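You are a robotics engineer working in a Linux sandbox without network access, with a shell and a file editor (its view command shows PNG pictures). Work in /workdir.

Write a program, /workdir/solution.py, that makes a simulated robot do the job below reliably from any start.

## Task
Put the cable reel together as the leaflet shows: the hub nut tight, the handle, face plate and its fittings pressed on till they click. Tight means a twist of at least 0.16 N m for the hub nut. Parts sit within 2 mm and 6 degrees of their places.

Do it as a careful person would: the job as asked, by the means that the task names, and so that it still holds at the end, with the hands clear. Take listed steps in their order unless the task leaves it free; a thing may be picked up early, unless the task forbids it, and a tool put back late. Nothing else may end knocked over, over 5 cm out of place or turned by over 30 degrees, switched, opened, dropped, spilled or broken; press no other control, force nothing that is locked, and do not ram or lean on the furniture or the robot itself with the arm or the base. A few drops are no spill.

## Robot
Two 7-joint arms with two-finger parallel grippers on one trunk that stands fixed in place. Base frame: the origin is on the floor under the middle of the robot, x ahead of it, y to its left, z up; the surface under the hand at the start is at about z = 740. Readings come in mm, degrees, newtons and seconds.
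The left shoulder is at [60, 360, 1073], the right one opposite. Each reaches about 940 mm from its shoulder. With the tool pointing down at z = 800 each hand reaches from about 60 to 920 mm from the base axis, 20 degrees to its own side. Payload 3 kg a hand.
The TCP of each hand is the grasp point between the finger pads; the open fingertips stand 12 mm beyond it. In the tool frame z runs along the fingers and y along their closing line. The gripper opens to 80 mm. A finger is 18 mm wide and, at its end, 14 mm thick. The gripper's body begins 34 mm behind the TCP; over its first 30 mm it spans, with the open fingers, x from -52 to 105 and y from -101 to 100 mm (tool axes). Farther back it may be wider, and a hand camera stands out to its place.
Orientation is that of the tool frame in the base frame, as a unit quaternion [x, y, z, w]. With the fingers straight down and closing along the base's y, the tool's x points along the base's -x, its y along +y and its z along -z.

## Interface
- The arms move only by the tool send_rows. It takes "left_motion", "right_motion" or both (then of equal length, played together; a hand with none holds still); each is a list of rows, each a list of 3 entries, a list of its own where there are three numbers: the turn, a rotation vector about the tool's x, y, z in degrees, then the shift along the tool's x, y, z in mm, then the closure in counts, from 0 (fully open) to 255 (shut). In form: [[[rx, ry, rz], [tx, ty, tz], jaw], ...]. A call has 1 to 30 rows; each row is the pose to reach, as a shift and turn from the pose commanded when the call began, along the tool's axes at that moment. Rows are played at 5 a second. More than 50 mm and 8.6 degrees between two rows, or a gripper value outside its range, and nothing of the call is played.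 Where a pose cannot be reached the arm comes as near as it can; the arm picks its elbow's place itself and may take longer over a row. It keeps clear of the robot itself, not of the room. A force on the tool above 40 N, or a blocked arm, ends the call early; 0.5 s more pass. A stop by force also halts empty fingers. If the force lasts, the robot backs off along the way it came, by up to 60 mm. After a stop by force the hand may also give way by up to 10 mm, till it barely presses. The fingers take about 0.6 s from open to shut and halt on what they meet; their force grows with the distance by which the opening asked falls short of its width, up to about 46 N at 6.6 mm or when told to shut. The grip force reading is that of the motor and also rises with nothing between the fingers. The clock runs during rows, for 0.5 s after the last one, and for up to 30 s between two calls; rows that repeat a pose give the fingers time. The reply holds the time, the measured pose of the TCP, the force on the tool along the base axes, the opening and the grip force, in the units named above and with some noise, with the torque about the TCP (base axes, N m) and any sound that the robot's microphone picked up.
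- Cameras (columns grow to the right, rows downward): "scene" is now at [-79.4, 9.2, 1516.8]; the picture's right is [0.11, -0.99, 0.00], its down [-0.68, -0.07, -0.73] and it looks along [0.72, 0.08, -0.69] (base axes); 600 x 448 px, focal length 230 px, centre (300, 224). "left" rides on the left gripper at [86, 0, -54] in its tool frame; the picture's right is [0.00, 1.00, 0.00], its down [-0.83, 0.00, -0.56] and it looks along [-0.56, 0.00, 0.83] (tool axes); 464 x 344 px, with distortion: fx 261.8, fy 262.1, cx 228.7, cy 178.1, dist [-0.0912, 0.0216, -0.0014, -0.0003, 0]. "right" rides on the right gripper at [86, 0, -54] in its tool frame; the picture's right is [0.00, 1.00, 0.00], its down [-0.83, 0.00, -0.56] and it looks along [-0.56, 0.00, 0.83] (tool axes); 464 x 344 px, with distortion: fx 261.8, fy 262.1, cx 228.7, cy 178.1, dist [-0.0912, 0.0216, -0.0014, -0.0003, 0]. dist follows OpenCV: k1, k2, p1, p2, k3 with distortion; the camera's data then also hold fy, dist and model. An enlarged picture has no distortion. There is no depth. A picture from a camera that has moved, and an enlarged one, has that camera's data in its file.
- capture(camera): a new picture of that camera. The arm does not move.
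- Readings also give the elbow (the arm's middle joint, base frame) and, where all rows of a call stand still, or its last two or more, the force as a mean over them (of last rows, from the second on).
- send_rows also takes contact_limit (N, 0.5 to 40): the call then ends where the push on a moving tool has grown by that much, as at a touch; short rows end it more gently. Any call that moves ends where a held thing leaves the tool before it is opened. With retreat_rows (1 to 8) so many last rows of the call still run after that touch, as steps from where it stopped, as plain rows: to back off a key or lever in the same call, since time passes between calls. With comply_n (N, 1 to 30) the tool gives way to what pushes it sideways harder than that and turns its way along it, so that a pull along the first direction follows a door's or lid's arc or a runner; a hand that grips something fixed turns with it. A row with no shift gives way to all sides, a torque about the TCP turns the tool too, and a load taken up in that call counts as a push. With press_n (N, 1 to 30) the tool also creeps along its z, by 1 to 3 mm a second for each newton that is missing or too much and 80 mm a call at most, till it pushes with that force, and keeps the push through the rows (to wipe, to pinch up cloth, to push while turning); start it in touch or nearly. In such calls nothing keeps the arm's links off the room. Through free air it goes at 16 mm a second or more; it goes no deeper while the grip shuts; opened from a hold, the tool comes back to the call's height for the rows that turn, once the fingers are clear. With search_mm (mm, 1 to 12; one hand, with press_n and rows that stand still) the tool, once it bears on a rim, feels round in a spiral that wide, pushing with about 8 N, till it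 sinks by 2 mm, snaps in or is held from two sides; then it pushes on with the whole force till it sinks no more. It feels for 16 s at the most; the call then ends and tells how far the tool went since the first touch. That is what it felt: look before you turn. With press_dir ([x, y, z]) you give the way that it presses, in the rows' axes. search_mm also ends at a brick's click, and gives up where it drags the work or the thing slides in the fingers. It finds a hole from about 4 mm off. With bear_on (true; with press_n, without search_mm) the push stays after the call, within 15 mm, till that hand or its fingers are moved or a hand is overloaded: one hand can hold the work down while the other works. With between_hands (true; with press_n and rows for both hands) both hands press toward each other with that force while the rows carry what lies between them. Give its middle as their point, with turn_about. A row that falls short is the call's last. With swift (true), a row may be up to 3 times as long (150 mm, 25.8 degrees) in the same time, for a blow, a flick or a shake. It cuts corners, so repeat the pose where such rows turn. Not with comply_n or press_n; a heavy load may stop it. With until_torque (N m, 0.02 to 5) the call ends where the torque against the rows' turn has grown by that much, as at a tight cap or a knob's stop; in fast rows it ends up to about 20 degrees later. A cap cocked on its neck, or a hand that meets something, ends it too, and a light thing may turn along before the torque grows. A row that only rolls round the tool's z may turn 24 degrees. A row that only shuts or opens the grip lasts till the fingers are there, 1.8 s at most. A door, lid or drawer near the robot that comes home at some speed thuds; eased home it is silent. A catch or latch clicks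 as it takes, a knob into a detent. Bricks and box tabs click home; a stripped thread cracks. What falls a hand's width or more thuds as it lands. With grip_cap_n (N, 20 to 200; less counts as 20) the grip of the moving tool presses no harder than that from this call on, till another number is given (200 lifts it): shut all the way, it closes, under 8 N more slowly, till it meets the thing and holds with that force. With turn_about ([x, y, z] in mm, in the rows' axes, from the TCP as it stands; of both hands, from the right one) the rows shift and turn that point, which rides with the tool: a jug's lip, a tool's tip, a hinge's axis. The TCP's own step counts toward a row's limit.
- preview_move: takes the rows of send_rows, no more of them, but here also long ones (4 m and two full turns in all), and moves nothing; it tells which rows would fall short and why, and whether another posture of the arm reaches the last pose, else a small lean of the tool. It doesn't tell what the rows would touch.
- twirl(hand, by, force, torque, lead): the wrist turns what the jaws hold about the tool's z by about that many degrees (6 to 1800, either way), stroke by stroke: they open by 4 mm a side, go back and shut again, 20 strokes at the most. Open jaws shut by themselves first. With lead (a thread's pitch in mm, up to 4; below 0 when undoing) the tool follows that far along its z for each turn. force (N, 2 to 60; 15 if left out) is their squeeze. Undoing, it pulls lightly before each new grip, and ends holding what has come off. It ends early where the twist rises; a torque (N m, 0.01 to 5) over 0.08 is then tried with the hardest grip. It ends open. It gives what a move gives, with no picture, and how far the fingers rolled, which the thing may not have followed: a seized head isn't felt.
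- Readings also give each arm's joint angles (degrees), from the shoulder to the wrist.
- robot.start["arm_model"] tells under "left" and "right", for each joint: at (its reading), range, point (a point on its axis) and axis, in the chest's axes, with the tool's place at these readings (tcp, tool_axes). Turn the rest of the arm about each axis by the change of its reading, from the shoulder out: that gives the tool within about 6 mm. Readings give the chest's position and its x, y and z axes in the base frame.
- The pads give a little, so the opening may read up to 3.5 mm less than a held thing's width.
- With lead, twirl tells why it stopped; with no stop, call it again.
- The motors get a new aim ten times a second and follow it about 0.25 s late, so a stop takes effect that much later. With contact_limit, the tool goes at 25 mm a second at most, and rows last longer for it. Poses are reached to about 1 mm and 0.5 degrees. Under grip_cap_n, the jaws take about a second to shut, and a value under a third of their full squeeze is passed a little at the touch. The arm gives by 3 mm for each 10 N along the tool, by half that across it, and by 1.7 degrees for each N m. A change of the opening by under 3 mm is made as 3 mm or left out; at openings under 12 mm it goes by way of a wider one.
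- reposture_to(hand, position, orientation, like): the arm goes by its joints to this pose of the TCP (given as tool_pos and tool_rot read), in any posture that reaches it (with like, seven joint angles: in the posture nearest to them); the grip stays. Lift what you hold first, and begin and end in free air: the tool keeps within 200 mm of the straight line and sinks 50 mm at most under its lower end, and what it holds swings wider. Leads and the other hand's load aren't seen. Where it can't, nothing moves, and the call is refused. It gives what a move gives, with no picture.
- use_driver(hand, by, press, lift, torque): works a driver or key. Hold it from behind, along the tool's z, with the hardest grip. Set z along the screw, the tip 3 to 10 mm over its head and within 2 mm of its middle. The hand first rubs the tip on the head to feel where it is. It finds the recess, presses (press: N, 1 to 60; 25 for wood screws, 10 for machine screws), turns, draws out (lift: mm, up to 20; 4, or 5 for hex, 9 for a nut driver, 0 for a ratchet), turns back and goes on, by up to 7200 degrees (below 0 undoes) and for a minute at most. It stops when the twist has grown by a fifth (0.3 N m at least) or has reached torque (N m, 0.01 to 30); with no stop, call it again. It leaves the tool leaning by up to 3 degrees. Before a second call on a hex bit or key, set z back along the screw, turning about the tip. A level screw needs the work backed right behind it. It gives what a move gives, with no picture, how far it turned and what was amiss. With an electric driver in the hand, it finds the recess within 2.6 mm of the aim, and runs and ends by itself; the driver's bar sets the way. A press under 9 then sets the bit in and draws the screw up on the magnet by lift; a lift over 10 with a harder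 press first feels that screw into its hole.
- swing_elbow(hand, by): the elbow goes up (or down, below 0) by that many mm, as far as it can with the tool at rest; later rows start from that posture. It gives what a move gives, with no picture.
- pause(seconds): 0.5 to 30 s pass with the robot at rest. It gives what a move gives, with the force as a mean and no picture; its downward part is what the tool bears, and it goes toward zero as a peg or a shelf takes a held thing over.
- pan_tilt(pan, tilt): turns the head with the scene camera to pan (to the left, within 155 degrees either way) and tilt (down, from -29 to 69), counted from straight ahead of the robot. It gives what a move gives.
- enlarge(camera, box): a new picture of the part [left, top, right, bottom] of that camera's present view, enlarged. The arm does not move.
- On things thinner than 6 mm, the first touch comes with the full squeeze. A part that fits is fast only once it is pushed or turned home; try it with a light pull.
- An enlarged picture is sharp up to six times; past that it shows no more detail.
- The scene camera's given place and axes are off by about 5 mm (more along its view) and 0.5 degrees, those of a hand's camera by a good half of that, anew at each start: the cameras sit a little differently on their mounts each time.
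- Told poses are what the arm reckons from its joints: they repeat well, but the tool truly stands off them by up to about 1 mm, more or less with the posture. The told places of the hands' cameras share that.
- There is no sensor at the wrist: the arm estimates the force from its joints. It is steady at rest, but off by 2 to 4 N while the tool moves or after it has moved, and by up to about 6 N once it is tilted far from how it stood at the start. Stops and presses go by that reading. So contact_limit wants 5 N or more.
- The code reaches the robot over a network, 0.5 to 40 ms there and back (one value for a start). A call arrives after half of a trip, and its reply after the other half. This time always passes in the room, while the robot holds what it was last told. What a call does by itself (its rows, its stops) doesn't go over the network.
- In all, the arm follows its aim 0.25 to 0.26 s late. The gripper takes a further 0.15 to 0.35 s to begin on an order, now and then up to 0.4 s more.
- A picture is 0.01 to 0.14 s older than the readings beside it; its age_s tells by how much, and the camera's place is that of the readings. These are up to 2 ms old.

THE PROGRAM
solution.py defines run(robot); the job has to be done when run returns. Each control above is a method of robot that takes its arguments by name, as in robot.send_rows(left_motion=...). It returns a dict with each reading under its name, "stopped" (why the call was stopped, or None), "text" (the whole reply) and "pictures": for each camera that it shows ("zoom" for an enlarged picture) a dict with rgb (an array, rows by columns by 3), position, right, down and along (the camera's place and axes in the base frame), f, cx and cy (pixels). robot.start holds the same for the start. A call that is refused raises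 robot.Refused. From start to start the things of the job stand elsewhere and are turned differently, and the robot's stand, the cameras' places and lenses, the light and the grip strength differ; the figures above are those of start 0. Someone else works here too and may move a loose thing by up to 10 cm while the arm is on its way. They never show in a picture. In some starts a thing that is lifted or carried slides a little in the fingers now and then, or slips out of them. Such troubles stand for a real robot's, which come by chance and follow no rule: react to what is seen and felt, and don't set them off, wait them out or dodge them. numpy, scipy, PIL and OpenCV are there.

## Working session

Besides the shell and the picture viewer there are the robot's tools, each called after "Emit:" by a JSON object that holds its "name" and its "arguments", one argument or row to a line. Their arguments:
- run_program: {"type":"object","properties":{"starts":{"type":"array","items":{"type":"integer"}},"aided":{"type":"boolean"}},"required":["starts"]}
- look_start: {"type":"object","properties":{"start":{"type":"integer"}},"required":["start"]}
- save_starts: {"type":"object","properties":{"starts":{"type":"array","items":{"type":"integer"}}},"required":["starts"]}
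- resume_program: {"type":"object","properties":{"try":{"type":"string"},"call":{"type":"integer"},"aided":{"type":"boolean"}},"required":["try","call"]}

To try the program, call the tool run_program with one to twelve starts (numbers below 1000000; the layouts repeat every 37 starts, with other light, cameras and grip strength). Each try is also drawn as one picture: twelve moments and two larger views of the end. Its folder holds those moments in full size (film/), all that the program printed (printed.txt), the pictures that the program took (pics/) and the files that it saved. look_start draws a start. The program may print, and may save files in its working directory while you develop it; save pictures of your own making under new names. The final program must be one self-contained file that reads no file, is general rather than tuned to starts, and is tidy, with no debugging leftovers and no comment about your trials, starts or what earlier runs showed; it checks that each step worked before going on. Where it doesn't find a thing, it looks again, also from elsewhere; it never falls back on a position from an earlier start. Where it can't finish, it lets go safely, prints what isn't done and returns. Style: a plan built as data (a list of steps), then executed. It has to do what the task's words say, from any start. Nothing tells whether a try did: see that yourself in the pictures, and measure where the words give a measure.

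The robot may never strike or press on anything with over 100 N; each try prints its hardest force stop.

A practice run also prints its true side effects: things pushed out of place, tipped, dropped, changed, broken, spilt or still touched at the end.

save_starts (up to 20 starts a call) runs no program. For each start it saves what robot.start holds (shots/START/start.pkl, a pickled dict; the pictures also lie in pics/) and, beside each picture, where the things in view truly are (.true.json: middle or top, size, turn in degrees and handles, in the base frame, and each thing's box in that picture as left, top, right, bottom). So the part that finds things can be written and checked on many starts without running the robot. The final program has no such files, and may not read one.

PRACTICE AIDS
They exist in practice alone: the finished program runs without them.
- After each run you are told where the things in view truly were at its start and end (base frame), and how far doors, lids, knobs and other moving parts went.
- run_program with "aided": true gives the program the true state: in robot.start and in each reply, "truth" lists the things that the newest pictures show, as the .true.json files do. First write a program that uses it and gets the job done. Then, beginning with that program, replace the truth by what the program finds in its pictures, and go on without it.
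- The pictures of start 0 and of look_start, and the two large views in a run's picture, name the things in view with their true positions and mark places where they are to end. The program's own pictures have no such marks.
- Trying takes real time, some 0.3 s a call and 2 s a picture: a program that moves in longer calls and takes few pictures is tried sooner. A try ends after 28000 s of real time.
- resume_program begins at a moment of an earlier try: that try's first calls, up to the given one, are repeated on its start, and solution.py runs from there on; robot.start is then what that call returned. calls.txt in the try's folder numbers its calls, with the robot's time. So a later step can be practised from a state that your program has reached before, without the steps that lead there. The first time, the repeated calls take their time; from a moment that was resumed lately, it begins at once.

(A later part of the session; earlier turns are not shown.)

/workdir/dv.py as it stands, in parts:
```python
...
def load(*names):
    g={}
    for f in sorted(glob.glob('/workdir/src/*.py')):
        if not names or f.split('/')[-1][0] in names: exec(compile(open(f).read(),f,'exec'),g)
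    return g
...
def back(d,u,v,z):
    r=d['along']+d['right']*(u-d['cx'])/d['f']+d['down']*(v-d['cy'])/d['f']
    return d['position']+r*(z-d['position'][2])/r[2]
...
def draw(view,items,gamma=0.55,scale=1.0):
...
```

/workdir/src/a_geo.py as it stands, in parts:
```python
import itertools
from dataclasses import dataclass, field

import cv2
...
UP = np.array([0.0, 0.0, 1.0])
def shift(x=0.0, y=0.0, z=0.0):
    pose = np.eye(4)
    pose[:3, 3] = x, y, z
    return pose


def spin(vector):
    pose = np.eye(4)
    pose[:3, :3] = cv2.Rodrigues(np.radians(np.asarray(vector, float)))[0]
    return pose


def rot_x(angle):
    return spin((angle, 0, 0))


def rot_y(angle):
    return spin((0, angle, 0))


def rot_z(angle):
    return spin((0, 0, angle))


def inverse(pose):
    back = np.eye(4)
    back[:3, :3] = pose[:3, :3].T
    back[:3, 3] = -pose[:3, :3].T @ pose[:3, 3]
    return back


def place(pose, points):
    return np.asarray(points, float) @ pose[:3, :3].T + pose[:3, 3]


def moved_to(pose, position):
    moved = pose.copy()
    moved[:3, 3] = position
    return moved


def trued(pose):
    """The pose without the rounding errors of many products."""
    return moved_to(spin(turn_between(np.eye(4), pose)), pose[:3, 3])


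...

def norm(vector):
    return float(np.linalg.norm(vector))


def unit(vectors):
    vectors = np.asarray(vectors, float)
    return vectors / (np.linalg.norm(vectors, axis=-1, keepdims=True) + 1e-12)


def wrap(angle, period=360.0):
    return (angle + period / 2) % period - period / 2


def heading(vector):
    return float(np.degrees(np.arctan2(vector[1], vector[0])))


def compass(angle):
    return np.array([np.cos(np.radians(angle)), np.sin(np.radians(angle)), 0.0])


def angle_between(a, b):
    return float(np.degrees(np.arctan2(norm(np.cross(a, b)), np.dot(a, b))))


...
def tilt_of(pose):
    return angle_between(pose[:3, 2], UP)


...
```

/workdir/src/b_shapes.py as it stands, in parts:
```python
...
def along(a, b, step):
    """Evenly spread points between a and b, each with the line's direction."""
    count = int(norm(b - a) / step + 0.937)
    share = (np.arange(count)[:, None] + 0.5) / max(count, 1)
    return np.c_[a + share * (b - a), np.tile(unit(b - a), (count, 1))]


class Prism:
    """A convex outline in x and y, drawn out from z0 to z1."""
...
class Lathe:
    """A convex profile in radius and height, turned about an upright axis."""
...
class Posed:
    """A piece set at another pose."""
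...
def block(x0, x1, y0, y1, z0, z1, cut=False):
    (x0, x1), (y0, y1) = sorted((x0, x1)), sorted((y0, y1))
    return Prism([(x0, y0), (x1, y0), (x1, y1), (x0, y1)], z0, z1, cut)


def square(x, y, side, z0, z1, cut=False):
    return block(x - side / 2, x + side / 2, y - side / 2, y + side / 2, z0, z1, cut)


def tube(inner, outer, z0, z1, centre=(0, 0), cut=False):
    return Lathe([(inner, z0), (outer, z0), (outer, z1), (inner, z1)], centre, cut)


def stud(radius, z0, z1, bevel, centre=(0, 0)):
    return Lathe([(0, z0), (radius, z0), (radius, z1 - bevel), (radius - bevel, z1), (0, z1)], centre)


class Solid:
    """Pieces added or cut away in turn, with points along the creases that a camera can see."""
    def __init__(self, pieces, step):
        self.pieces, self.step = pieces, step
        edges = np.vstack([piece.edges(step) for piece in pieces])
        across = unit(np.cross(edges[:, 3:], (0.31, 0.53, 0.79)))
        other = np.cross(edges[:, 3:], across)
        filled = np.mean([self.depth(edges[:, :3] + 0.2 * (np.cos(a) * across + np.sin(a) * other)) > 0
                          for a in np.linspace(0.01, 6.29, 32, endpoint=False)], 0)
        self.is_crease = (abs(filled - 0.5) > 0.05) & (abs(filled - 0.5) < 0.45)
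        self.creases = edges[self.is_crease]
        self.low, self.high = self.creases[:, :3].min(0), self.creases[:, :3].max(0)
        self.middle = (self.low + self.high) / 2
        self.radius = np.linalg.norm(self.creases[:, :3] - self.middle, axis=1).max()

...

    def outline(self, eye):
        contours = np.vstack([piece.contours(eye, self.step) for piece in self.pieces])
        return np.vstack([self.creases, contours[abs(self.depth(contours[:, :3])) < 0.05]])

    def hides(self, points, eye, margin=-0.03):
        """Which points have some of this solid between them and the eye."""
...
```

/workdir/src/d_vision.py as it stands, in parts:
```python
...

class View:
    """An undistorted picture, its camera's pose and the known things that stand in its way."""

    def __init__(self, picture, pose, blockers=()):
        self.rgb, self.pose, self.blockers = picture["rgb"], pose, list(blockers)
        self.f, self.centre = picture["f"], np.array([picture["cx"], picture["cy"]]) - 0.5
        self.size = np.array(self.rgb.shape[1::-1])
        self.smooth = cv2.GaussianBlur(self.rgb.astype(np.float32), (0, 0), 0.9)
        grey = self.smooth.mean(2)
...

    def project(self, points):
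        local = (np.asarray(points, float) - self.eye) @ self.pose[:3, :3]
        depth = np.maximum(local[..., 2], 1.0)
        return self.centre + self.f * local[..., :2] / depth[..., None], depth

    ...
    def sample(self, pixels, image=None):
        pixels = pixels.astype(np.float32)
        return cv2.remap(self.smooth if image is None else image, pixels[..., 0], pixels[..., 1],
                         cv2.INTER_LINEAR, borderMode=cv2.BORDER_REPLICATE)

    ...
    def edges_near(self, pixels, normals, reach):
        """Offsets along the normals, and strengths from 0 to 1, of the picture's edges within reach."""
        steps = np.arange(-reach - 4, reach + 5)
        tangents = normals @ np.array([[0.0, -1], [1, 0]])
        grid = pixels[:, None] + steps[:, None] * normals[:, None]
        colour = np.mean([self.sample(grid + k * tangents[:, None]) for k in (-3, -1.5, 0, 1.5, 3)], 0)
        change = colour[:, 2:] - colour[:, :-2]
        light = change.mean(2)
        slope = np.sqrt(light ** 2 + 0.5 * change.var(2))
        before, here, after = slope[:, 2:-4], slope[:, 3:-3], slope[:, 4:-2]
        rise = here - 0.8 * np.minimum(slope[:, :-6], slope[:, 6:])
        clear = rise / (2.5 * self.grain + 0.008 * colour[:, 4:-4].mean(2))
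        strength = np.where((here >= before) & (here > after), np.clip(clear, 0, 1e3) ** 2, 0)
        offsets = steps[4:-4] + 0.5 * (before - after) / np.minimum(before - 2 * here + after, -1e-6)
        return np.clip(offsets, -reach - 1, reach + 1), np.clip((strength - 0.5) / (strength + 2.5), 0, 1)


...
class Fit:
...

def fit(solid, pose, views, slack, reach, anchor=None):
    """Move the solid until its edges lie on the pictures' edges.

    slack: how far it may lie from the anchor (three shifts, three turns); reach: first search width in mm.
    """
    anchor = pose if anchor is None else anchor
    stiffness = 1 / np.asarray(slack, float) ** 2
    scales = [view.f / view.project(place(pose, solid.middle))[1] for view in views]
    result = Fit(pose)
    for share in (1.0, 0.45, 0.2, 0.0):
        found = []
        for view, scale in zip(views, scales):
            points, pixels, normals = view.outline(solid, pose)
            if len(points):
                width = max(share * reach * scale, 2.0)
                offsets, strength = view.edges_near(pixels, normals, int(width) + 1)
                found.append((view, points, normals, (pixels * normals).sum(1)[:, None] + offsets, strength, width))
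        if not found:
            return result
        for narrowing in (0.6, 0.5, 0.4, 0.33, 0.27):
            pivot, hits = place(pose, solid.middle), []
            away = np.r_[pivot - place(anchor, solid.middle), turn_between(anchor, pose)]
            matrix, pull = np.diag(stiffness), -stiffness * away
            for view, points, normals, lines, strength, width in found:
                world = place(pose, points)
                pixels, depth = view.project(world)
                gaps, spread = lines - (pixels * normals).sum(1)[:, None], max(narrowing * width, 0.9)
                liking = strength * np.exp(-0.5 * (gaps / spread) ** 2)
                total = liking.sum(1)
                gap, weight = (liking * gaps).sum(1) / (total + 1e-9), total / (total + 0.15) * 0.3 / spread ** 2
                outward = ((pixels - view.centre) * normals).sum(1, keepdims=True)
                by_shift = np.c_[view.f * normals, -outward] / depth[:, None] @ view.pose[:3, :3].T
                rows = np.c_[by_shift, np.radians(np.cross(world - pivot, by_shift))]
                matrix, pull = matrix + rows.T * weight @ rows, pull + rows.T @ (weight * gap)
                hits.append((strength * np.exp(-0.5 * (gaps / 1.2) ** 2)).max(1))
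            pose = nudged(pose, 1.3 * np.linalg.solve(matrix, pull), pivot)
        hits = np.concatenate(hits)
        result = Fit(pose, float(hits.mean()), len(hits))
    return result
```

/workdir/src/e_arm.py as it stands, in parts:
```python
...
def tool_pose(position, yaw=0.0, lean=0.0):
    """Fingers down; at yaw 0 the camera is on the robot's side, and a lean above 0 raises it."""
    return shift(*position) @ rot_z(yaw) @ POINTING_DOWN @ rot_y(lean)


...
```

View /workdir/w/m.png

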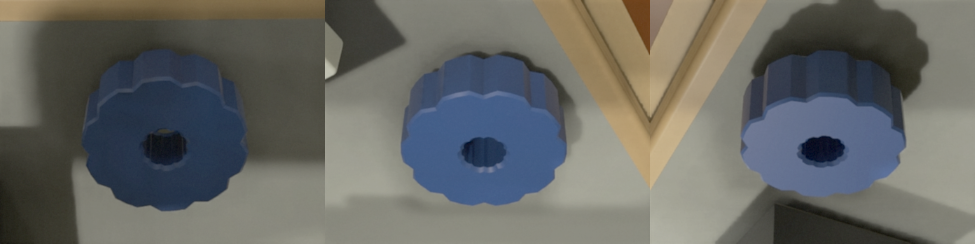

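```bash
cd /workdir && python - <<'EOF'
import re
p='src/a_geo.py'; s=open(p).read()
s=s.replace("import itertools\nfrom dataclasses import dataclass, field\n","import functools\nimport itertools\nfrom dataclasses import dataclass, field\n")
s=s.replace('''def norm(vector):''','''def lattice(*axes):
    """All combinations of the given coordinates, as rows."""
    return np.stack(np.meshgrid(*axes, indexing="ij"), -1).reshape(-1, len(axes)).astype(float)


def norm(vector):''')
open(p,'w').write(s)
p='src/b_shapes.py'; s=open(p).read()
s=s.replace('''    def outline(self, eye):
        contours''','''    @functools.cached_property
    def skin(self):
        """Points all over the surface, in no order."""
        step = 1.25 * self.step
        points = lattice(*(np.arange(a - 0.3 * step, b + step, step) for a, b in zip(self.low, self.high)))
        points = points[abs(self.depth(points)) < 0.55 * step]
        outward = unit(np.stack([self.depth(points - d) - self.depth(points + d) for d in 0.05 * np.eye(3)], 1))
        points = points + self.depth(points)[:, None] * outward
        real = (self.depth(points - 0.2 * outward) > 0.1) & (self.depth(points + 0.2 * outward) < -0.1)
        return np.random.default_rng(0).permutation(np.vstack([points[real], self.creases[:, :3]]))

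    def outline(self, eye):
        contours''')
s=s.replace('''        self.is_crease = (abs(filled - 0.5) > 0.05) & (abs(filled - 0.5) < 0.45)
        self.creases = edges[self.is_crease]
''','''        self.creases = edges[(abs(filled - 0.5) > 0.05) & (abs(filled - 0.5) < 0.45)]
''')
open(p,'w').write(s)
EOF
cat > src/c_parts.py <<'EOF'


# ---------------------------------------------------------------- the shapes of the parts and of the hand

SIDES = (-1, 1)
PEG_PINS = [73.5 * compass(angle)[:2] for angle in (90, 210, 330)]
CAP_PIN, LENS_PIN = (-50.3, 22.1), (50.3, 22.1)
LOBE = [(0, 0)] + [radius * compass(angle)[:2] for radius, angle in ((14.3, -18), (15.8, -9), (15.8, 9), (14.3, 18))]


def ring(inner, outer, height, inner_bevel, outer_bevel):
    a, b = inner_bevel, outer_bevel
    return Lathe([(inner + a, 0), (outer - b, 0), (outer, b), (outer, height - b),
                  (outer - b, height), (inner + a, height), (inner, height - a), (inner, a)])


def blind_hole(depth):
    return [tube(0, 3.4, 0.6, depth, cut=True), Lathe([(0, 0), (4, 0), (3.4, 0.6), (0, 0.6)], cut=True)]


SHELL = Solid([tube(89, 94, 8, 52), block(80, 96, -14, 14, 8, 52, cut=True), tube(0, 94, 0, 8),
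               stud(7, 8, 31, 0.8), stud(4, 31, 45.2, 1)]
              + [block(86, 94, s * 14, s * 20, 8, 51.5) for s in SIDES]
              + [block(s * 36.2, s * 53.7, -112.8, -73, 0, 15.8) for s in SIDES]
              + [square(s * 45, -105, 6, 15.8, 30.8) for s in SIDES], 2.0)
HANDLE = Solid([block(-52.4, 52.4, -25, -9.3, 0, 16.2)]
               + [block(s * 37, s * 53, -9.3, 24.4, 0, 17) for s in SIDES]
               + [square(s * 45, 17.4, 6.9, 0, 17, cut=True) for s in SIDES], 1.5)
GUIDE = Solid([block(-8.5, 8.5, -19, 19, 0, 42.6), Posed(tube(0, 4.25, -8.5, 8.5, cut=True), shift(z=21.3) @ rot_y(90))]
              + [block(-4.45, 4.45, s * 13.55, s * 19, 0, 42.6, cut=True) for s in SIDES], 1.5)
WASHER = Solid([ring(7.4, 18, 8, 1, 0.5)], 1.5)
DRUM = Solid([tube(7.4, 77.7, 0, 4.4), tube(54, 58, 4.4, 36.6), tube(7.4, 13.8, 4.4, 8.6)], 2.0)
NUT = Solid([Posed(Prism(LOBE, 3, 14.25), rot_z(angle)) for angle in range(0, 360, 36)]
            + [tube(0, 13.8, 3, 14.25), tube(0, 10, 0, 3), tube(0, 4.2, 0, 13.45, cut=True),
               Lathe([(0, 13.45), (4.2, 13.45), (5, 14.25), (0, 14.25)], cut=True)], 1.2)
PLATE = Solid([tube(0, 94, 6.6, 16.6), tube(84, 88, 0, 6.6), square(0, 0, 58.5, 16.6, 24.6),
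               square(0, 0, 51.6, 6.6, 24.6, cut=True), block(-22.3, 22.3, -62.4, -42, 16.6, 16.9)]
              + [stud(3, 16.6, 25.7, 0.5, pin) for pin in PEG_PINS]
              + [stud(2.9, 16.6, 23.6, 0.5, pin) for pin in (CAP_PIN, LENS_PIN)], 2.0)
SOCKET = Solid([square(0, 0, 58.9, 17, 24.3), square(0, 0, 50, 0, 17), block(-2.55, 2.55, 6.5, 15.7, 17, 24.3, cut=True)]
               + [block(s * 7.35, s * 15, -13.8, -8.6, 17, 24.3, cut=True) for s in SIDES], 1.5)
CAP = Solid([stud(8, 0, 11, 1.2), *blind_hole(8)], 0.8)
PEG = Solid([stud(7, 0, 24, 1.2), *blind_hole(12)], 0.8)

BOARD_HALF, MAT_INSET = np.array([180.0, 400.0]), 5.5       # x away from the robot, y to its left
MAT = Solid([block(*(s * (half - MAT_INSET) for half in BOARD_HALF for s in SIDES), -0.4, 0)], 3.0)

PAD_CENTRE, PAD_HALF, FINGERTIP = 3.3, 8.75, 12.0       # in the tool's frame
PAD_OUTLINE = [(-8.75, -5.4), (8.75, -5.4), (8.75, 9.6), (5.45, FINGERTIP), (-5.45, FINGERTIP), (-8.75, 9.6)]
CAMERA_MOUNT = shift(86.3, 0, -54.3) @ rot_y(-34.2) @ rot_z(90)


def finger_faces(gap):
    return [rot_z(angle) @ shift(0, gap / 2, 0) for angle in (0, 180)]


def finger_pads(gap):
    """The two grooved pads, to calibrate a hand's camera on."""
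    groove = [(-2.23, 0), (2.23, 0), (0, 1.57)]
    return Solid([piece for face in finger_faces(gap) for piece in (
        Posed(Prism(PAD_OUTLINE, -9.5, 0), face @ rot_x(90)),
        Posed(Prism(groove, -5.4, FINGERTIP, cut=True), face),
        Posed(Prism(groove, -PAD_HALF, PAD_HALF, cut=True), face @ shift(z=3.4) @ rot_y(90)))], 0.7)


@functools.cache
def fingers(gap):
    """Both fingers with their flared shanks, as they stand in the camera's way."""
    shank = [(8, -5.4), (19, -36), (27, -36), (27, -26), (16.5, -5.4)]
    return Solid([piece for face in finger_faces(gap) for piece in (
        Posed(Prism(PAD_OUTLINE, -14.4, 0), face @ rot_x(90)),
        Posed(Prism(shank, -9.5, 9.5), face @ rot_z(90) @ rot_x(90)))], 2.0)


def slab(x0, x1, y0, y1, z0, z1, step):
    return lattice(*(np.linspace(a, b, int(abs(b - a) / step + 1.99)) for a, b in ((x0, x1), (y0, y1), (z0, z1))))


# Points that stand for the hand in checks of room: one finger, with y counted from its face, and all behind it.
FINGER_POINTS = np.vstack([slab(-8.75, 8.75, 0, 14.4, 12, 12, 5), slab(-9, 9, 0, 15.5, -5, 4, 9),
                           slab(-9.5, 9.5, 16, 21, -15, -15, 7), slab(-9.5, 9.5, 21, 27, -25, -25, 7)])
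BODY_POINTS = np.vstack([slab(-22, 22, -100, 100, -34, -34, 12), slab(-32, 32, -100, 100, -95, -60, 35),
                         slab(-52, -36, -28, 28, -70, -46, 14), slab(79, 103, -13, 13, -75, -58, 13),
                         slab(40, 88, -13, 13, -48, -48, 13), slab(-50, 50, -50, 50, -260, -120, 50)])
EOF
cat > src/f_kinds.py <<'EOF'


# ---------------------------------------------------------------- what is known of each kind of part

# Ranges of hue (degrees), saturation and brightness.
ORANGE, RED = ((8, 30), (0.72, 1), (0.15, 1)), ((-15, 11), (0.55, 1), (0.15, 1))
YELLOW, BLUE = ((42, 68), (0.6, 1), (0.2, 1)), ((205, 245), (0.3, 1), (0.1, 1))
PALE, GREY, DARK = (((-20, 340), (0, saturation), brightness)
                    for saturation, brightness in ((0.35, (0.22, 1)), (0.3, (0.1, 1)), (0.45, (0, 0.42))))
UPRIGHT, ON_SIDE, ON_EDGE, UPSIDE_DOWN = np.eye(4), rot_y(90), rot_x(90), rot_y(180)
ALL_ROUND = [rot_z(angle) for angle in range(0, 360, 15)]
X_AXIS, Y_AXIS, Z_AXIS = np.eye(3)


@dataclass
class Pinch:
    """A place at which a part can be taken between the fingers."""
    point: tuple
    axis: np.ndarray
    width: float
    floor: float = 0.0      # height of the part's own surface under the fingertips


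@dataclass(eq=False)
class Kind:
    name: str
    solid: Solid
    paint: tuple
    pinches: list
    count: int = 1
    stances: tuple = ((UPRIGHT, 0),)        # how it can rest, each with the turn after which it looks much the same
    symmetries: list = field(default_factory=lambda: [np.eye(4)])
    lookalikes: list = field(default_factory=list)      # changes of pose that hardly show from afar

    def at_rest(self, turn, position):
        """The pose with that orientation whose middle lies over the position, and lowest point level with it."""
        offsets = (self.solid.creases[:, :3] - self.solid.middle) @ turn[:3, :3].T
        return shift(*position) @ shift(z=-offsets[:, 2].min()) @ moved_to(turn, 0) @ shift(*-self.solid.middle)

    def stance_of(self, pose):
        """The nearest way of resting, as the direction in the part that is up, and the angle to it."""
        ups = [(symmetry @ stance.T)[:3, 2] for stance, _ in self.stances for symmetry in self.symmetries]
        up = max(ups, key=lambda direction: direction @ pose[2, :3])
        return up, angle_between(up, pose[2, :3])

    def tidied(self, pose):
        """The same placing, told so that the part is most nearly upright, and a round one's y level."""
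        if len(self.symmetries) >= len(ALL_ROUND) and not self.lookalikes[1:]:
            pose = pose @ rot_z(heading(-pose[2, :2]))
        return max((pose @ symmetry for symmetry in self.symmetries), key=lambda other: round(other[2, 2], 6))

    @functools.cached_property
    def grasps(self):
        """Tool poses in the part's frame, with the width held and a price for a poor hold."""
        found = []
        for (stance, _), pinch in itertools.product(self.stances, self.pinches):
            rest = self.at_rest(stance, (0, 0, 0))
            point, axis = place(rest, pinch.point), rest[:3, :3] @ pinch.axis
            for side, lean, lift in itertools.product(SIDES, range(-50, 60, 10), (0, 1.5, 3)):
                dip = PAD_HALF * (np.cos(np.radians(lean)) + abs(np.sin(np.radians(lean))))
                height = max(point[2], pinch.floor + 1.2 + dip) + lift
                if abs(axis[2]) < 0.1:
                    tool = tool_pose((*point[:2], height), heading(axis) + 90 * side, lean) @ shift(z=-PAD_CENTRE)
                    found.append((inverse(rest) @ tool, pinch.width, 0.4 * lift + (lean / 35) ** 2))
        return [np.array(column) for column in zip(*found)]


def turned_over(solid):
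    return shift(*solid.middle) @ UPSIDE_DOWN @ shift(*-solid.middle)


def wall_pinches(radius, width, height, angles):
    return [Pinch(radius * compass(angle) + height * UP, compass(angle), width) for angle in angles]


def plug_kind(name, solid, paint, count, heights):
    """A round part with a hole in its lower end."""
    pinches = [Pinch((0, 0, z), Y_AXIS, 2 * solid.high[0]) for z in heights] + [Pinch(solid.middle, Z_AXIS, solid.high[2])]
    return Kind(name, solid, paint, pinches, count, ((UPRIGHT, 0), (ON_SIDE, 180), (UPSIDE_DOWN, None)),
                ALL_ROUND, [turned_over(solid)])


EVERY_TURN = [rot_z(angle) for angle in range(3, 360, 3)]
REEL_SHELL = Kind("reel shell", SHELL, DARK, wall_pinches(91.5, 5, 44, range(30, 345, 15)), lookalikes=EVERY_TURN)
FACE_PLATE = Kind("face plate", PLATE, ORANGE, [Pinch((0, 0, 21), axis, 58.5, 16.9) for axis in (X_AXIS, Y_AXIS)],
                  lookalikes=EVERY_TURN)
WINDING_DRUM = Kind("winding drum", DRUM, ORANGE, wall_pinches(56, 4, 28.5, [0]), symmetries=ALL_ROUND)
CARRYING_HANDLE = Kind("carrying handle", HANDLE, DARK,
                       [Pinch((0, -17.15, 9), Y_AXIS, 15.7)] + [Pinch((s * 45, -1, 9), X_AXIS, 16) for s in SIDES],
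                       stances=((UPRIGHT, 360),))
SOCKET_MODULE = Kind("socket module", SOCKET, PALE, [Pinch((0, 0, 21), axis, 58.9, 15) for axis in (X_AXIS, Y_AXIS)],
                     stances=((UPRIGHT, 90),), lookalikes=[rot_z(angle) for angle in (90, 180, 270)])
NYLON_WASHER = Kind("nylon washer", WASHER, PALE, [Pinch((0, 0, 4), Y_AXIS, 36)], 2,
                    symmetries=ALL_ROUND + [turn @ turned_over(WASHER) for turn in ALL_ROUND])
HUB_NUT = Kind("hub nut", NUT, BLUE, [Pinch((0, 0, 11), Y_AXIS, 31.2), Pinch((0, 0, 8), Z_AXIS, 14.25)],
               stances=((UPRIGHT, 0), (ON_SIDE, 180), (UPSIDE_DOWN, None)), symmetries=ALL_ROUND,
               lookalikes=[over @ rot_z(angle) for over in (UPRIGHT, turned_over(NUT)) for angle in (0, 12, 24)][1:])
LEAD_GUIDE = Kind("lead guide", GUIDE, GREY, [Pinch((0, 0, 34.7), X_AXIS, 17), Pinch((0, 0, 25), Y_AXIS, 38)],
                  stances=((UPRIGHT, 180), (ON_SIDE, 180), (ON_EDGE, 180)),
                  symmetries=[turn @ over for turn in (UPRIGHT, rot_z(180)) for over in (UPRIGHT, turned_over(GUIDE))])
RESET_CAP = plug_kind("reset cap", CAP, RED, 1, [5.5])
PILOT_LENS = plug_kind("pilot lens", CAP, YELLOW, 1, [5.5])
WINDING_PEG = plug_kind("winding peg", PEG, DARK, 3, [8, 14, 18])
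KINDS = [REEL_SHELL, FACE_PLATE, WINDING_DRUM, CARRYING_HANDLE, SOCKET_MODULE, HUB_NUT, NYLON_WASHER,
         RESET_CAP, PILOT_LENS, LEAD_GUIDE, WINDING_PEG]
EOF
cat > src/g_world.py <<'EOF'


# ---------------------------------------------------------------- the bench and what lies on it

TABLE, BOARD_TOP = 740.0, 749.5


@dataclass(eq=False)
class Part:
    kind: Kind
    placing: np.ndarray     # in the frame of its host, or of the base while it is loose
    host: "Part" = None

    @property
    def pose(self):
        return self.placing if self.host is None else self.host.pose @ self.placing

    @property
    def middle(self):
        return place(self.pose, self.kind.solid.middle)

    @property
    def root(self):
        return self if self.host is None else self.host.root

    def seen_at(self, pose):
        """Take this as its pose; what it is joined to goes along."""
        self.root.placing = trued(pose @ inverse(self.pose) @ self.root.placing)


class Relief:
    """A map of heights around the board. What lies beyond the board's surroundings counts as taken."""

    CELL, CORNER, SHAPE = 1.5, np.array([-390.0, -690.0]), (540, 920)

    def __init__(self, board, parts):
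        self.board, self.back, self.widened = board, inverse(board), {}
        x, y = np.meshgrid(*(c + self.CELL * np.arange(n) for c, n in zip(self.CORNER, self.SHAPE)), indexing="ij", sparse=True)
        behind, beside = x - BOARD_HALF[0], abs(y) - BOARD_HALF[1]
        heights = np.select([behind > 90, behind > 45, (beside > 100) & (y < 0), (abs(x) < BOARD_HALF[0]) & (beside < 0)],
                            [TABLE + 270, TABLE + 120, TABLE + 50, BOARD_TOP], TABLE).astype(np.float32)
        for part in parts:
            points = place(part.pose, part.kind.solid.skin)
            np.maximum.at(heights.reshape(-1), self.cells(points), points[:, 2].astype(np.float32))
        self.heights = cv2.morphologyEx(heights, cv2.MORPH_CLOSE, np.ones((3, 3), np.uint8))

    def cells(self, points):
        local = (points[..., :2] @ self.back[:2, :2].T + (self.back[:2, 3] - self.CORNER)) / self.CELL + 0.5
        index = np.clip(local.astype(int), 0, np.array(self.SHAPE) - 1)
        return index[..., 0] * self.SHAPE[1] + index[..., 1]

    def height(self, points, margin=0.0):
        """The greatest height within the margin of each point."""
        if margin not in self.widened:
            size = 2 * round(margin / self.CELL) + 1
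            self.widened[margin] = cv2.dilate(self.heights, cv2.getStructuringElement(cv2.MORPH_ELLIPSE, (size, size)))
        return self.widened[margin].reshape(-1)[self.cells(points)]

    def intrusion(self, points, margin):
        """How far each set of points reaches down into things; below zero it is clear."""
        return (self.height(points, margin) - points[..., 2]).max(-1)


class Bench:
    """The board and the parts, as last seen."""

    def __init__(self, board):
        self.board, self.parts = board, []

    def others(self, *parts):
        return [other for other in self.parts if other not in parts]

    def relief(self, *without):
        return Relief(self.board, self.others(*without))

    def blockers(self, *without):
        return [(other.kind.solid, other.pose) for other in self.others(*without)]

    def overhang(self, points):
        """How far points lie beyond the board's edges, along its x and y."""
        return abs(place(inverse(self.board), points)[..., :2]) - BOARD_HALF
EOF
python - <<'EOF'
p='/workdir/src/d_vision.py'; s=open(p).read()
s=s.replace('''        change = colour[:, 2:] - colour[:, :-2]
        light = change.mean(2)
        slope = np.sqrt(light ** 2 + 0.5 * change.var(2))
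        before, here, after = slope[:, 2:-4], slope[:, 3:-3], slope[:, 4:-2]
        rise = here - 0.8 * np.minimum(slope[:, :-6], slope[:, 6:])
        clear = rise / (2.5 * self.grain + 0.008 * colour[:, 4:-4].mean(2))
        strength = np.where((here >= before) & (here > after), np.clip(clear, 0, 1e3) ** 2, 0)
        offsets = steps[4:-4] + 0.5 * (before - after) / np.minimum(before - 2 * here + after, -1e-6)
        return np.clip(offsets, -reach - 1, reach + 1), np.clip((strength - 0.5) / (strength + 2.5), 0, 1)
''','''        slope = contrast(colour[:, 2:] - colour[:, :-2])
        before, here, after = slope[:, 2:-4], slope[:, 3:-3], slope[:, 4:-2]
        strength = self.sharpness(slope[:, :-6], before, here, after, slope[:, 6:], colour[:, 4:-4].mean(2))
        offsets = steps[4:-4] + 0.5 * (before - after) / np.minimum(before - 2 * here + after, -1e-6)
        return np.clip(offsets, -reach - 1, reach + 1), strength

    def sharpness(self, far_before, before, here, after, far_after, light):
        """From 0 to 1, how clearly the contrast peaks here, given its values one and three pixels to each side."""
        clear = np.maximum(here - 0.8 * np.minimum(far_before, far_after), 0) / (2.5 * self.grain + 0.008 * light)
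        return np.where((here >= before) & (here > after), np.maximum(clear ** 2 - 0.5, 0) / (clear ** 2 + 2.5), 0)

    def painted(self, paint):
        """The pixels whose colour lies in the given ranges."""
        hsv = cv2.cvtColor(self.smooth / 255, cv2.COLOR_RGB2HSV)
        hsv[..., 0] = (hsv[..., 0] + 20) % 360 - 20
        return cv2.inRange(hsv, *np.array(paint, np.float32).T * [[1], [1.001]]) > 0
''')
s=s.replace('''class View:''','''def contrast(change):
    """The size of a change of colour, in which light counts for more than hue."""
    red, green, blue = np.moveaxis(change, -1, 0)
    return np.sqrt((red + green + blue) ** 2 / 18 + (red ** 2 + green ** 2 + blue ** 2) / 6)


class View:''')
s=s.replace('''def fit(solid, pose, views, slack, reach, anchor=None):
    """Move the solid until its edges lie on the pictures' edges.

    slack: how far it may lie from the anchor (three shifts, three turns); reach: first search width in mm.
    """
    anchor = pose if anchor is None else anchor
    stiffness = 1 / np.asarray(slack, float) ** 2
''','''def fit(solid, pose, views, slack, reach, anchor=None, axes=np.eye(4)):
    """Move the solid until its edges lie on the pictures' edges.

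    slack: how far it may lie from the anchor (shifts along the axes, turns about them); reach: first search width.
    """
    anchor = pose if anchor is None else anchor
    spring = np.kron(np.eye(2), axes[:3, :3]) / np.asarray(slack, float)
    stiffness = spring @ spring.T
''')
s=s.replace("matrix, pull = np.diag(stiffness), -stiffness * away","matrix, pull = stiffness, -stiffness @ away")
s=s.replace("hits.append((strength * np.exp(-0.5 * (gaps / 1.2) ** 2)).max(1))","tolerance = np.maximum(1.2, 0.22 * view.f / depth)[:, None]\n                hits.append((strength * np.exp(-0.5 * (gaps / tolerance) ** 2)).max(1))")
open(p,'w').write(s)
EOF
cat > src/h_search.py <<'EOF'


# ---------------------------------------------------------------- searching pictures for parts

DIRECTIONS = 8      # of edges, told apart in a search
FLAT, FREE = (3, 3, 0.3, 0.1, 0.1, 6), (3, 3, 1.5, 8, 8, 8)     # slack of a part on a level, and of one that leans


@functools.cache
def template(solid, direction):
    """Edge points with their tangents, and surface points, that show from a direction; in no order."""
    eye = solid.middle + 350 * unit(direction)
    edges, skin = np.random.default_rng(0).permutation(solid.outline(eye))[:900], solid.skin[:150]
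    return edges[~solid.hides(edges[:, :3], eye)], skin[~solid.hides(skin, eye)]


def stitched(pictures, pose, blockers):
    """One view out of enlarged pictures that were taken from the same place."""
    f = max(picture["f"] for picture in pictures)
    corners = np.array([(corner * np.array(p["rgb"].shape[1::-1]) - (p["cx"], p["cy"])) * f / p["f"]
                        for p in pictures for corner in (0, 1)])
    centre, size = -corners.min(0), np.ptp(corners, axis=0).astype(int)
    rgb = None
    for picture in pictures:
        scale = f / picture["f"]
        warp = np.c_[scale * np.eye(2), centre - 0.5 - scale * (np.array([picture["cx"], picture["cy"]]) - 0.5)]
        border = cv2.BORDER_REPLICATE if rgb is None else cv2.BORDER_TRANSPARENT
        rgb = cv2.warpAffine(picture["rgb"], warp, size, rgb, cv2.INTER_CUBIC, border)
    return View({"rgb": rgb, "f": f, "cx": centre[0], "cy": centre[1]}, pose, blockers)


def board_in(view):
    """Where the board's grey mat shows best in a view from afar, and how well."""
    step, margin = 4.0, 40.0
    xs, ys = np.arange(150, 1250, step), np.arange(-850, 950, step)
    pixels = view.project(lattice(xs, ys, [BOARD_TOP]))[0].reshape(len(xs), len(ys), 2)
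    colour = view.sample(pixels)
    saturation = np.ptp(colour, axis=2) / (colour.max(2) + 1)
    grey = np.clip((0.36 - saturation) / 0.15, 0, 1) * (colour.max(2) > 50)
    spans = [np.arange(-half - 3 * margin, half + 3 * margin + 1, step) for half in BOARD_HALF]
    grid, found = lattice(*spans, [0]), []
    for yaw in np.arange(-15, 15.1, 1.5):
        outside = (abs(place(rot_z(-yaw), grid)[:, :2]) - BOARD_HALF + MAT_INSET).max(1).reshape(len(spans[0]), -1)
        inner, outer = (outside < 0) & (outside > -2 * margin), (outside >= 0) & (outside < 0.6 * margin)
        scores = cv2.filter2D(grey, -1, inner / inner.sum() - outer / outer.sum())
        row, column = np.unravel_index(scores.argmax(), scores.shape)
        found.append(Fit(shift(xs[row], ys[column], BOARD_TOP) @ rot_z(yaw), float(scores.max())))
    return max(found, key=lambda result: result.score)


class Scan:
    """A view with maps of its edges by direction, to try many poses of a part on at little cost."""

    def __init__(self, view):
        self.view, self.covered = view, np.zeros(view.rgb.shape[:2], bool)
        dx, dy = (cv2.Sobel(view.smooth, -1, *order, ksize=5, scale=1 / 64) for order in ((1, 0), (0, 1)))
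        normals = [compass(180 * k / DIRECTIONS)[:2].astype(np.float32) for k in range(DIRECTIONS)]
        slopes, light, maps = [contrast(x * dx + y * dy) for x, y in normals], view.smooth.mean(2), []
        for k, (normal, slope) in enumerate(zip(normals, slopes)):
            profile = [cv2.warpAffine(slope, np.c_[np.eye(2), step * normal], view.size, borderMode=cv2.BORDER_REPLICATE)
                       for step in (-3, -1, 0, 1, 3)]
            sharp = (view.sharpness(*profile, light) * (slope > 2.2 * slopes[k - DIRECTIONS // 2])).astype(np.float32)
            maps.append(np.max([weight * cv2.dilate(sharp, cv2.getStructuringElement(cv2.MORPH_ELLIPSE, (size, size)))
                                for size, weight in ((3, 1.0), (5, 0.8), (7, 0.45))], 0))
        self.maps = np.array(maps)

    def cover(self, solid, pose):
        """Leave out what shows of a known thing."""
        mask = np.zeros(self.covered.shape, np.uint8)
        pixels, depth = self.view.project(place(pose, solid.skin))
        mask.reshape(-1)[self.index(pixels)] = 1
        size = 2 * int(solid.step * self.view.f / max(depth.min(), 40) + 1.5) + 1
        self.covered |= cv2.dilate(mask, cv2.getStructuringElement(cv2.MORPH_ELLIPSE, (size, size))) > 0
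        self.maps[:, self.covered] = 0.25

    def index(self, pixels):
        whole = np.clip((pixels + 0.5).astype(int), 0, self.view.size - 1)
        return whole[..., 1] * self.view.size[0] + whole[..., 0]

    def spread(self, middles, offsets):
        """Pixel indices of the offsets from each of the middles."""
        turn, (width, height) = self.view.pose[:3, :3], self.view.size
        a, b = ((middles - self.view.eye) @ turn).astype(np.float32), (offsets @ turn).astype(np.float32)
        scale = np.float32(self.view.f) / (a[:, 2, None] + b[:, 2])
        columns, rows = (((a[:, k, None] + b[:, k]) * scale + np.float32(self.view.centre[k] + 0.5)).astype(np.int32) for k in (0, 1))
        return np.clip(rows, 0, height - 1) * width + np.clip(columns, 0, width - 1)

    def scores(self, solid, turn, middles, count, paint=None):
        """How well the picture's edges, and its colours if given, agree with the solid at each of the middles."""
        middle, turn = middles.mean(0), turn[:3, :3]
        edges, skin = template(solid, tuple(np.round(6 * unit(self.view.eye - middle) @ turn)))
        offsets, tangents = (edges[:count, :3] - solid.middle) @ turn.T, edges[:count, 3:] @ turn.T
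        along_x, along_y = (self.view.project(middle + offsets + tangents)[0] - self.view.project(middle + offsets)[0]).T
        layers = np.round(np.arctan2(along_x, -along_y) * DIRECTIONS / np.pi).astype(int) % DIRECTIONS
        scores = np.ones(len(middles))
        if paint is not None:
            scores = np.clip(paint.take(self.spread(middles, (skin[:16] - solid.middle) @ turn.T)).mean(1) / 0.4 - 0.7, 0, 1)
        live = scores > 0.3
        scores[live] *= self.maps.take(self.spread(middles[live], offsets) + layers * self.covered.size).mean(1)
        return scores * live

    def likely(self, kind, spots, paint):
        """Which spots have the part's colour and some edge within its reach."""
        pixels, depth = self.view.project(spots)
        wanted = ((pixels > 8) & (pixels < self.view.size - 8)).all(1) & (depth > 40)
        for mask in (paint, self.maps.max(0) > 0.6):
            distance = cv2.distanceTransform((~mask).astype(np.uint8), cv2.DIST_L2, 3)
            wanted &= distance.take(self.index(pixels)) < (0.6 * kind.solid.radius + 5) * self.view.f / depth
        return spots[wanted]

    def candidates(self, kind, bench, relief, spots):
        """The likeliest poses of a part that rests over one of the spots."""
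        paint, solid, found = self.view.painted(kind.paint) & ~self.covered, kind.solid, []
        spots = self.likely(kind, np.c_[spots[:, :2], relief.height(spots) + solid.middle[2]], paint)
        patches = np.unique(spots[:, :2] // 90, axis=0, return_inverse=True)[1]
        for patch in (spots[patches == number] for number in np.unique(patches)):
            for turn, middles, odds in resting_places(kind, bench, relief, patch):
                scores = odds * self.scores(solid, turn, middles, 56, paint)
                found += [Fit(shift(*middles[k]) @ turn @ shift(*-solid.middle), scores[k])
                          for k in peaks(scores, middles, solid.radius)]
        scores, middles = np.array([f.score for f in found]), np.array([place(f.pose, solid.middle) for f in found])
        return [found[k] for k in peaks(scores, middles, 0.3 * solid.radius, 12)]


def peaks(scores, places, distance, most=3):
    """Indices of the best scores at places that lie apart."""
    scores, chosen = scores.copy(), []
    while len(chosen) < most and len(scores) and scores.max() > 0.2:
        chosen.append(int(scores.argmax()))
        scores[np.linalg.norm(places - places[chosen[-1]], axis=1) < distance] = 0
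    return chosen


def resting_places(kind, bench, relief, spots):
    """Each way in which a part can rest over some spots, flat or leaning on the board's edge: turn, middles, odds."""
    solid = kind.solid
    hull, step = solid.creases[::len(solid.creases) // 60 + 1, :3] - solid.middle, np.degrees(3.6 / solid.radius)
    turns = [(rot_z(yaw) @ stance, 1.0 if number == 0 or kind.count > 2 else 0.9)
             for number, (stance, period) in enumerate(kind.stances) if period is not None
             for yaw in np.linspace(0, period, int(period / step) + 1, endpoint=False)]
    ground = relief.height(spots)
    is_even = np.ptp(np.r_[ground, relief.height(spots, 6 * int(solid.radius / 6 + 1)),
                           np.where(bench.overhang(spots).max(1) > -solid.radius, TABLE, ground)]) < 1

    def dropped(turn, places):
        offsets = hull @ turn[:3, :3].T
        return (relief.height(places[:, None] + offsets * (0.9, 0.9, 1)) - offsets[:, 2]).max(1), -offsets[:, 2].min()

    for turn, odds in turns:
        height, rise = dropped(turn, spots[:1] if is_even else spots)
        yield turn, np.c_[spots[:, :2], height + np.zeros(len(spots))], odds * np.where(height - rise > BOARD_TOP + 3, 0.85, 1)
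    lean = np.degrees(np.arcsin(min((BOARD_TOP - TABLE) / solid.radius, 0.7)))
    for axis in range(2) if lean > 15 else ():
        edge = spots[abs(bench.overhang(spots)[:, axis] - 2) < 0.5 * solid.radius]
        if len(edge):
            outward = bench.board[:3, axis] * np.sign((edge[0] - bench.board[:3, 3]) @ bench.board[:3, axis])
            for (turn, odds), angle in itertools.product(turns, (0.8 * lean, 1.3 * lean)):
                turn = spin(angle * np.cross(UP, outward)) @ turn
                height, rise = dropped(turn, edge)
                touches = abs(height - rise - TABLE - 2.1) < 2
                if touches.any():
                    yield turn, np.c_[edge[:, :2], height - 1][touches], odds


def slack_of(kind, pose, bench):
    near_edge = bench.overhang(place(pose, kind.solid.middle)).max() > -0.3 * kind.solid.radius
    return FREE if near_edge or kind.stance_of(pose)[1] > 3 else FLAT


def best_fit(kind, pose, views, slack, reach, scan=None):
    """The best fit among a pose and those that look like it; a scan helps to pick from many."""
    first = fit(kind.solid, pose, views, slack, reach)
    others = [first.pose @ change for change in kind.lookalikes]
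    if scan is not None and len(others) > 5:
        others.sort(key=lambda other: -scan.scores(kind.solid, other, place(other, [kind.solid.middle]), 900)[0])
    fits = [first] + [fit(kind.solid, other, views, slack, 0.6 * reach) for other in others[:5]]
    return max(fits, key=lambda result: result.score)


def search(kind, scans, bench, relief, spots):
    """The places at which a part of that kind shows in the scans, best first."""
    rough = [(guess, scan) for scan in scans for guess in scan.candidates(kind, bench, relief, spots)]
    rough.sort(key=lambda pair: -pair[0].score)
    found = []
    for guess, scan in rough[:3 + 3 * kind.count]:
        if guess.score > 0.6 * rough[0][0].score:
            view = scan.view.behind(bench.blockers())
            result = best_fit(kind, guess.pose, [view], slack_of(kind, guess.pose, bench), 3, scan)
            found.append(Fit(result.pose, (result.score + guess.score) / 2, result.points))
    middles = np.array([place(result.pose, kind.solid.middle) for result in found])
    return [found[k] for k in peaks(np.array([result.score for result in found]), middles, kind.solid.radius, 6)]


def spots_on(bench, kind, margin=(35, 75)):
    step = 2.5 if kind.solid.radius < 40 else 3.5
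    return place(bench.board, lattice(*(np.arange(-half, half, step) for half in BOARD_HALF + margin), [0]))
EOF
python - <<'EOF'
p='/workdir/src/d_vision.py'; s=open(p).read()
s=s.replace('''    def project(self, points):''','''    def behind(self, blockers):
        """The same view, with more things in its way."""
        view = copy.copy(self)
        view.blockers = self.blockers + list(blockers)
        return view

    def project(self, points):''')
open(p,'w').write(s)
p='/workdir/src/a_geo.py'; s=open(p).read()
s=s.replace("import functools","import copy\nimport functools")
open(p,'w').write(s)
EOF
cat > tfind.py <<'EOF'
"""offline test of the finder on saved surveys"""
import sys,time,pickle,glob,numpy as np,cv2,dv
cv2.setNumThreads(1)
g=dv.load(); globals().update(g); np.set_printoptions(suppress=True,linewidth=200,precision=1)
def cal(pics,gap):
    S=finger_pads(gap); vs=[View(p,CAMERA_MOUNT) for p in pics]; sl=[2.5,2.5,5,.3,.3,.3]
    fs=[fit(S,shift(*(CAMERA_MOUNT[:3,:3]@(x,y,z))),vs,sl,2.5,anchor=np.eye(4),axes=CAMERA_MOUNT) for x in(-4,0,4) for y in (-4,0,4) for z in (-6,0,6)]
    f=max(fs,key=lambda f:f.score); return inverse(f.pose)@CAMERA_MOUNT
for f in sys.argv[1:]:
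    d=pickle.load(open(f'runs/{f}/survey.pkl','rb')); t0=time.time()
    b=board_in(View(*d['scene'])); tb=[t for t in d['truth'] if 'board' in t['name']][0]
    views=[]
    for k,side in ((0,'left'),(7,'right')):
        _,cam,tool,gap=d['views'][k]
        if 'cal' in d:
            c=[c for c in d['cal'] if c[0]==side][1]; cam=tool@cal(c[2],c[1])
        views.append(stitched([v[0] for v in d['views'][k+1:k+7]],cam,[(fingers(round(gap)),tool)]))
    t0=time.time()
    r=fit(MAT,b.pose,views,(15,15,.01,.01,.01,2),16); r=fit(MAT,r.pose,views,(15,15,.01,.01,.01,2),4)
    print(f,'board',round(b.score,2),b.pose[:2,3]-tb['centre'][:2],round(heading(b.pose[:3,0])-tb['yaw']-90,1),'->',round(r.score,2),r.pose[:2,3]-tb['centre'][:2],round(heading(r.pose[:3,0])-tb['yaw']-90,1))
    bench=Bench(r.pose); scans=[Scan(v) for v in views]; out=[f'scan {time.time()-t0:.1f}s']
    for s in scans:
        for bl in s.view.blockers: s.cover(*bl)
    for kind in KINDS:
        t1=time.time(); fs=search(kind,scans,bench,bench.relief(),spots_on(bench,kind)); T=[t for t in d['truth'] if t['name']==kind.name]; o=''
        for x in fs[:kind.count]:
            p=Part(kind,x.pose); bench.parts.append(p)
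            for s in scans: s.cover(kind.solid,x.pose)
            t=min(T,key=lambda t:norm(p.middle-t['centre'])); e=norm(p.middle-t['centre']); dy=wrap(heading(x.pose[:3,0])-t['yaw'],180 if kind is LEAD_GUIDE else 360) if len(kind.symmetries)<9 else 0
            ti=tilt_of(kind.tidied(x.pose)); bad=e>6 or abs(dy)>5 or abs(ti-t['tilt'])>12
            o+=f' {x.score:.2f}'+(f'[e{e:.0f} y{dy:.0f} t{ti:.0f}/{t["tilt"]}]' if bad else '')
        out.append(kind.name.split()[1]+o+(' MISSING' if len(fs)<kind.count else '')+(f' ({fs[kind.count].score:.2f})' if len(fs)>kind.count else '')+f' {time.time()-t1:.1f}s')
    print('  ',' | '.join(out))
    dv.grid([dv.draw(v,[(MAT,bench.board)]+bench.blockers()) for v in views],2,f'w/f_{f}.png')
EOF
OMP_NUM_THREADS=1 python tfind.py 018_start12 018_start8
```

```text
018_start12 board 0.56 [4. 2.] 0.0 -> 0.5 [-6.   1.6] 0.1
   scan 0.4s | shell 0.61 2.2s | plate 0.70 1.2s | drum 0.90 0.5s | handle 0.65 (0.23) 8.5s | module 0.68 (0.34) 1.9s | nut 0.60 0.6s | washer 0.87 0.72 0.4s | cap 0.83 0.1s | lens 0.76 0.1s | guide 0.53[e7 y-4 t0/0] (0.28) 13.8s | peg 0.81 0.70 0.69 (0.56) 2.1s
018_start8 board 0.64 [-8. -5.] -0.5 -> 0.52 [-6.3 -0.3] -0.1
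   scan 0.4s | shell 0.62 1.6s | plate 0.61 0.9s | drum 0.81 0.5s | handle 0.66 6.7s | module 0.67 (0.45) 1.6s | nut 0.64 1.1s | washer 0.88 0.84 0.3s | cap 0.81 0.1s | lens 0.71 0.2s | guide 0.58 (0.48) 11.7s | peg 0.72 0.69 0.64 1.1s
```

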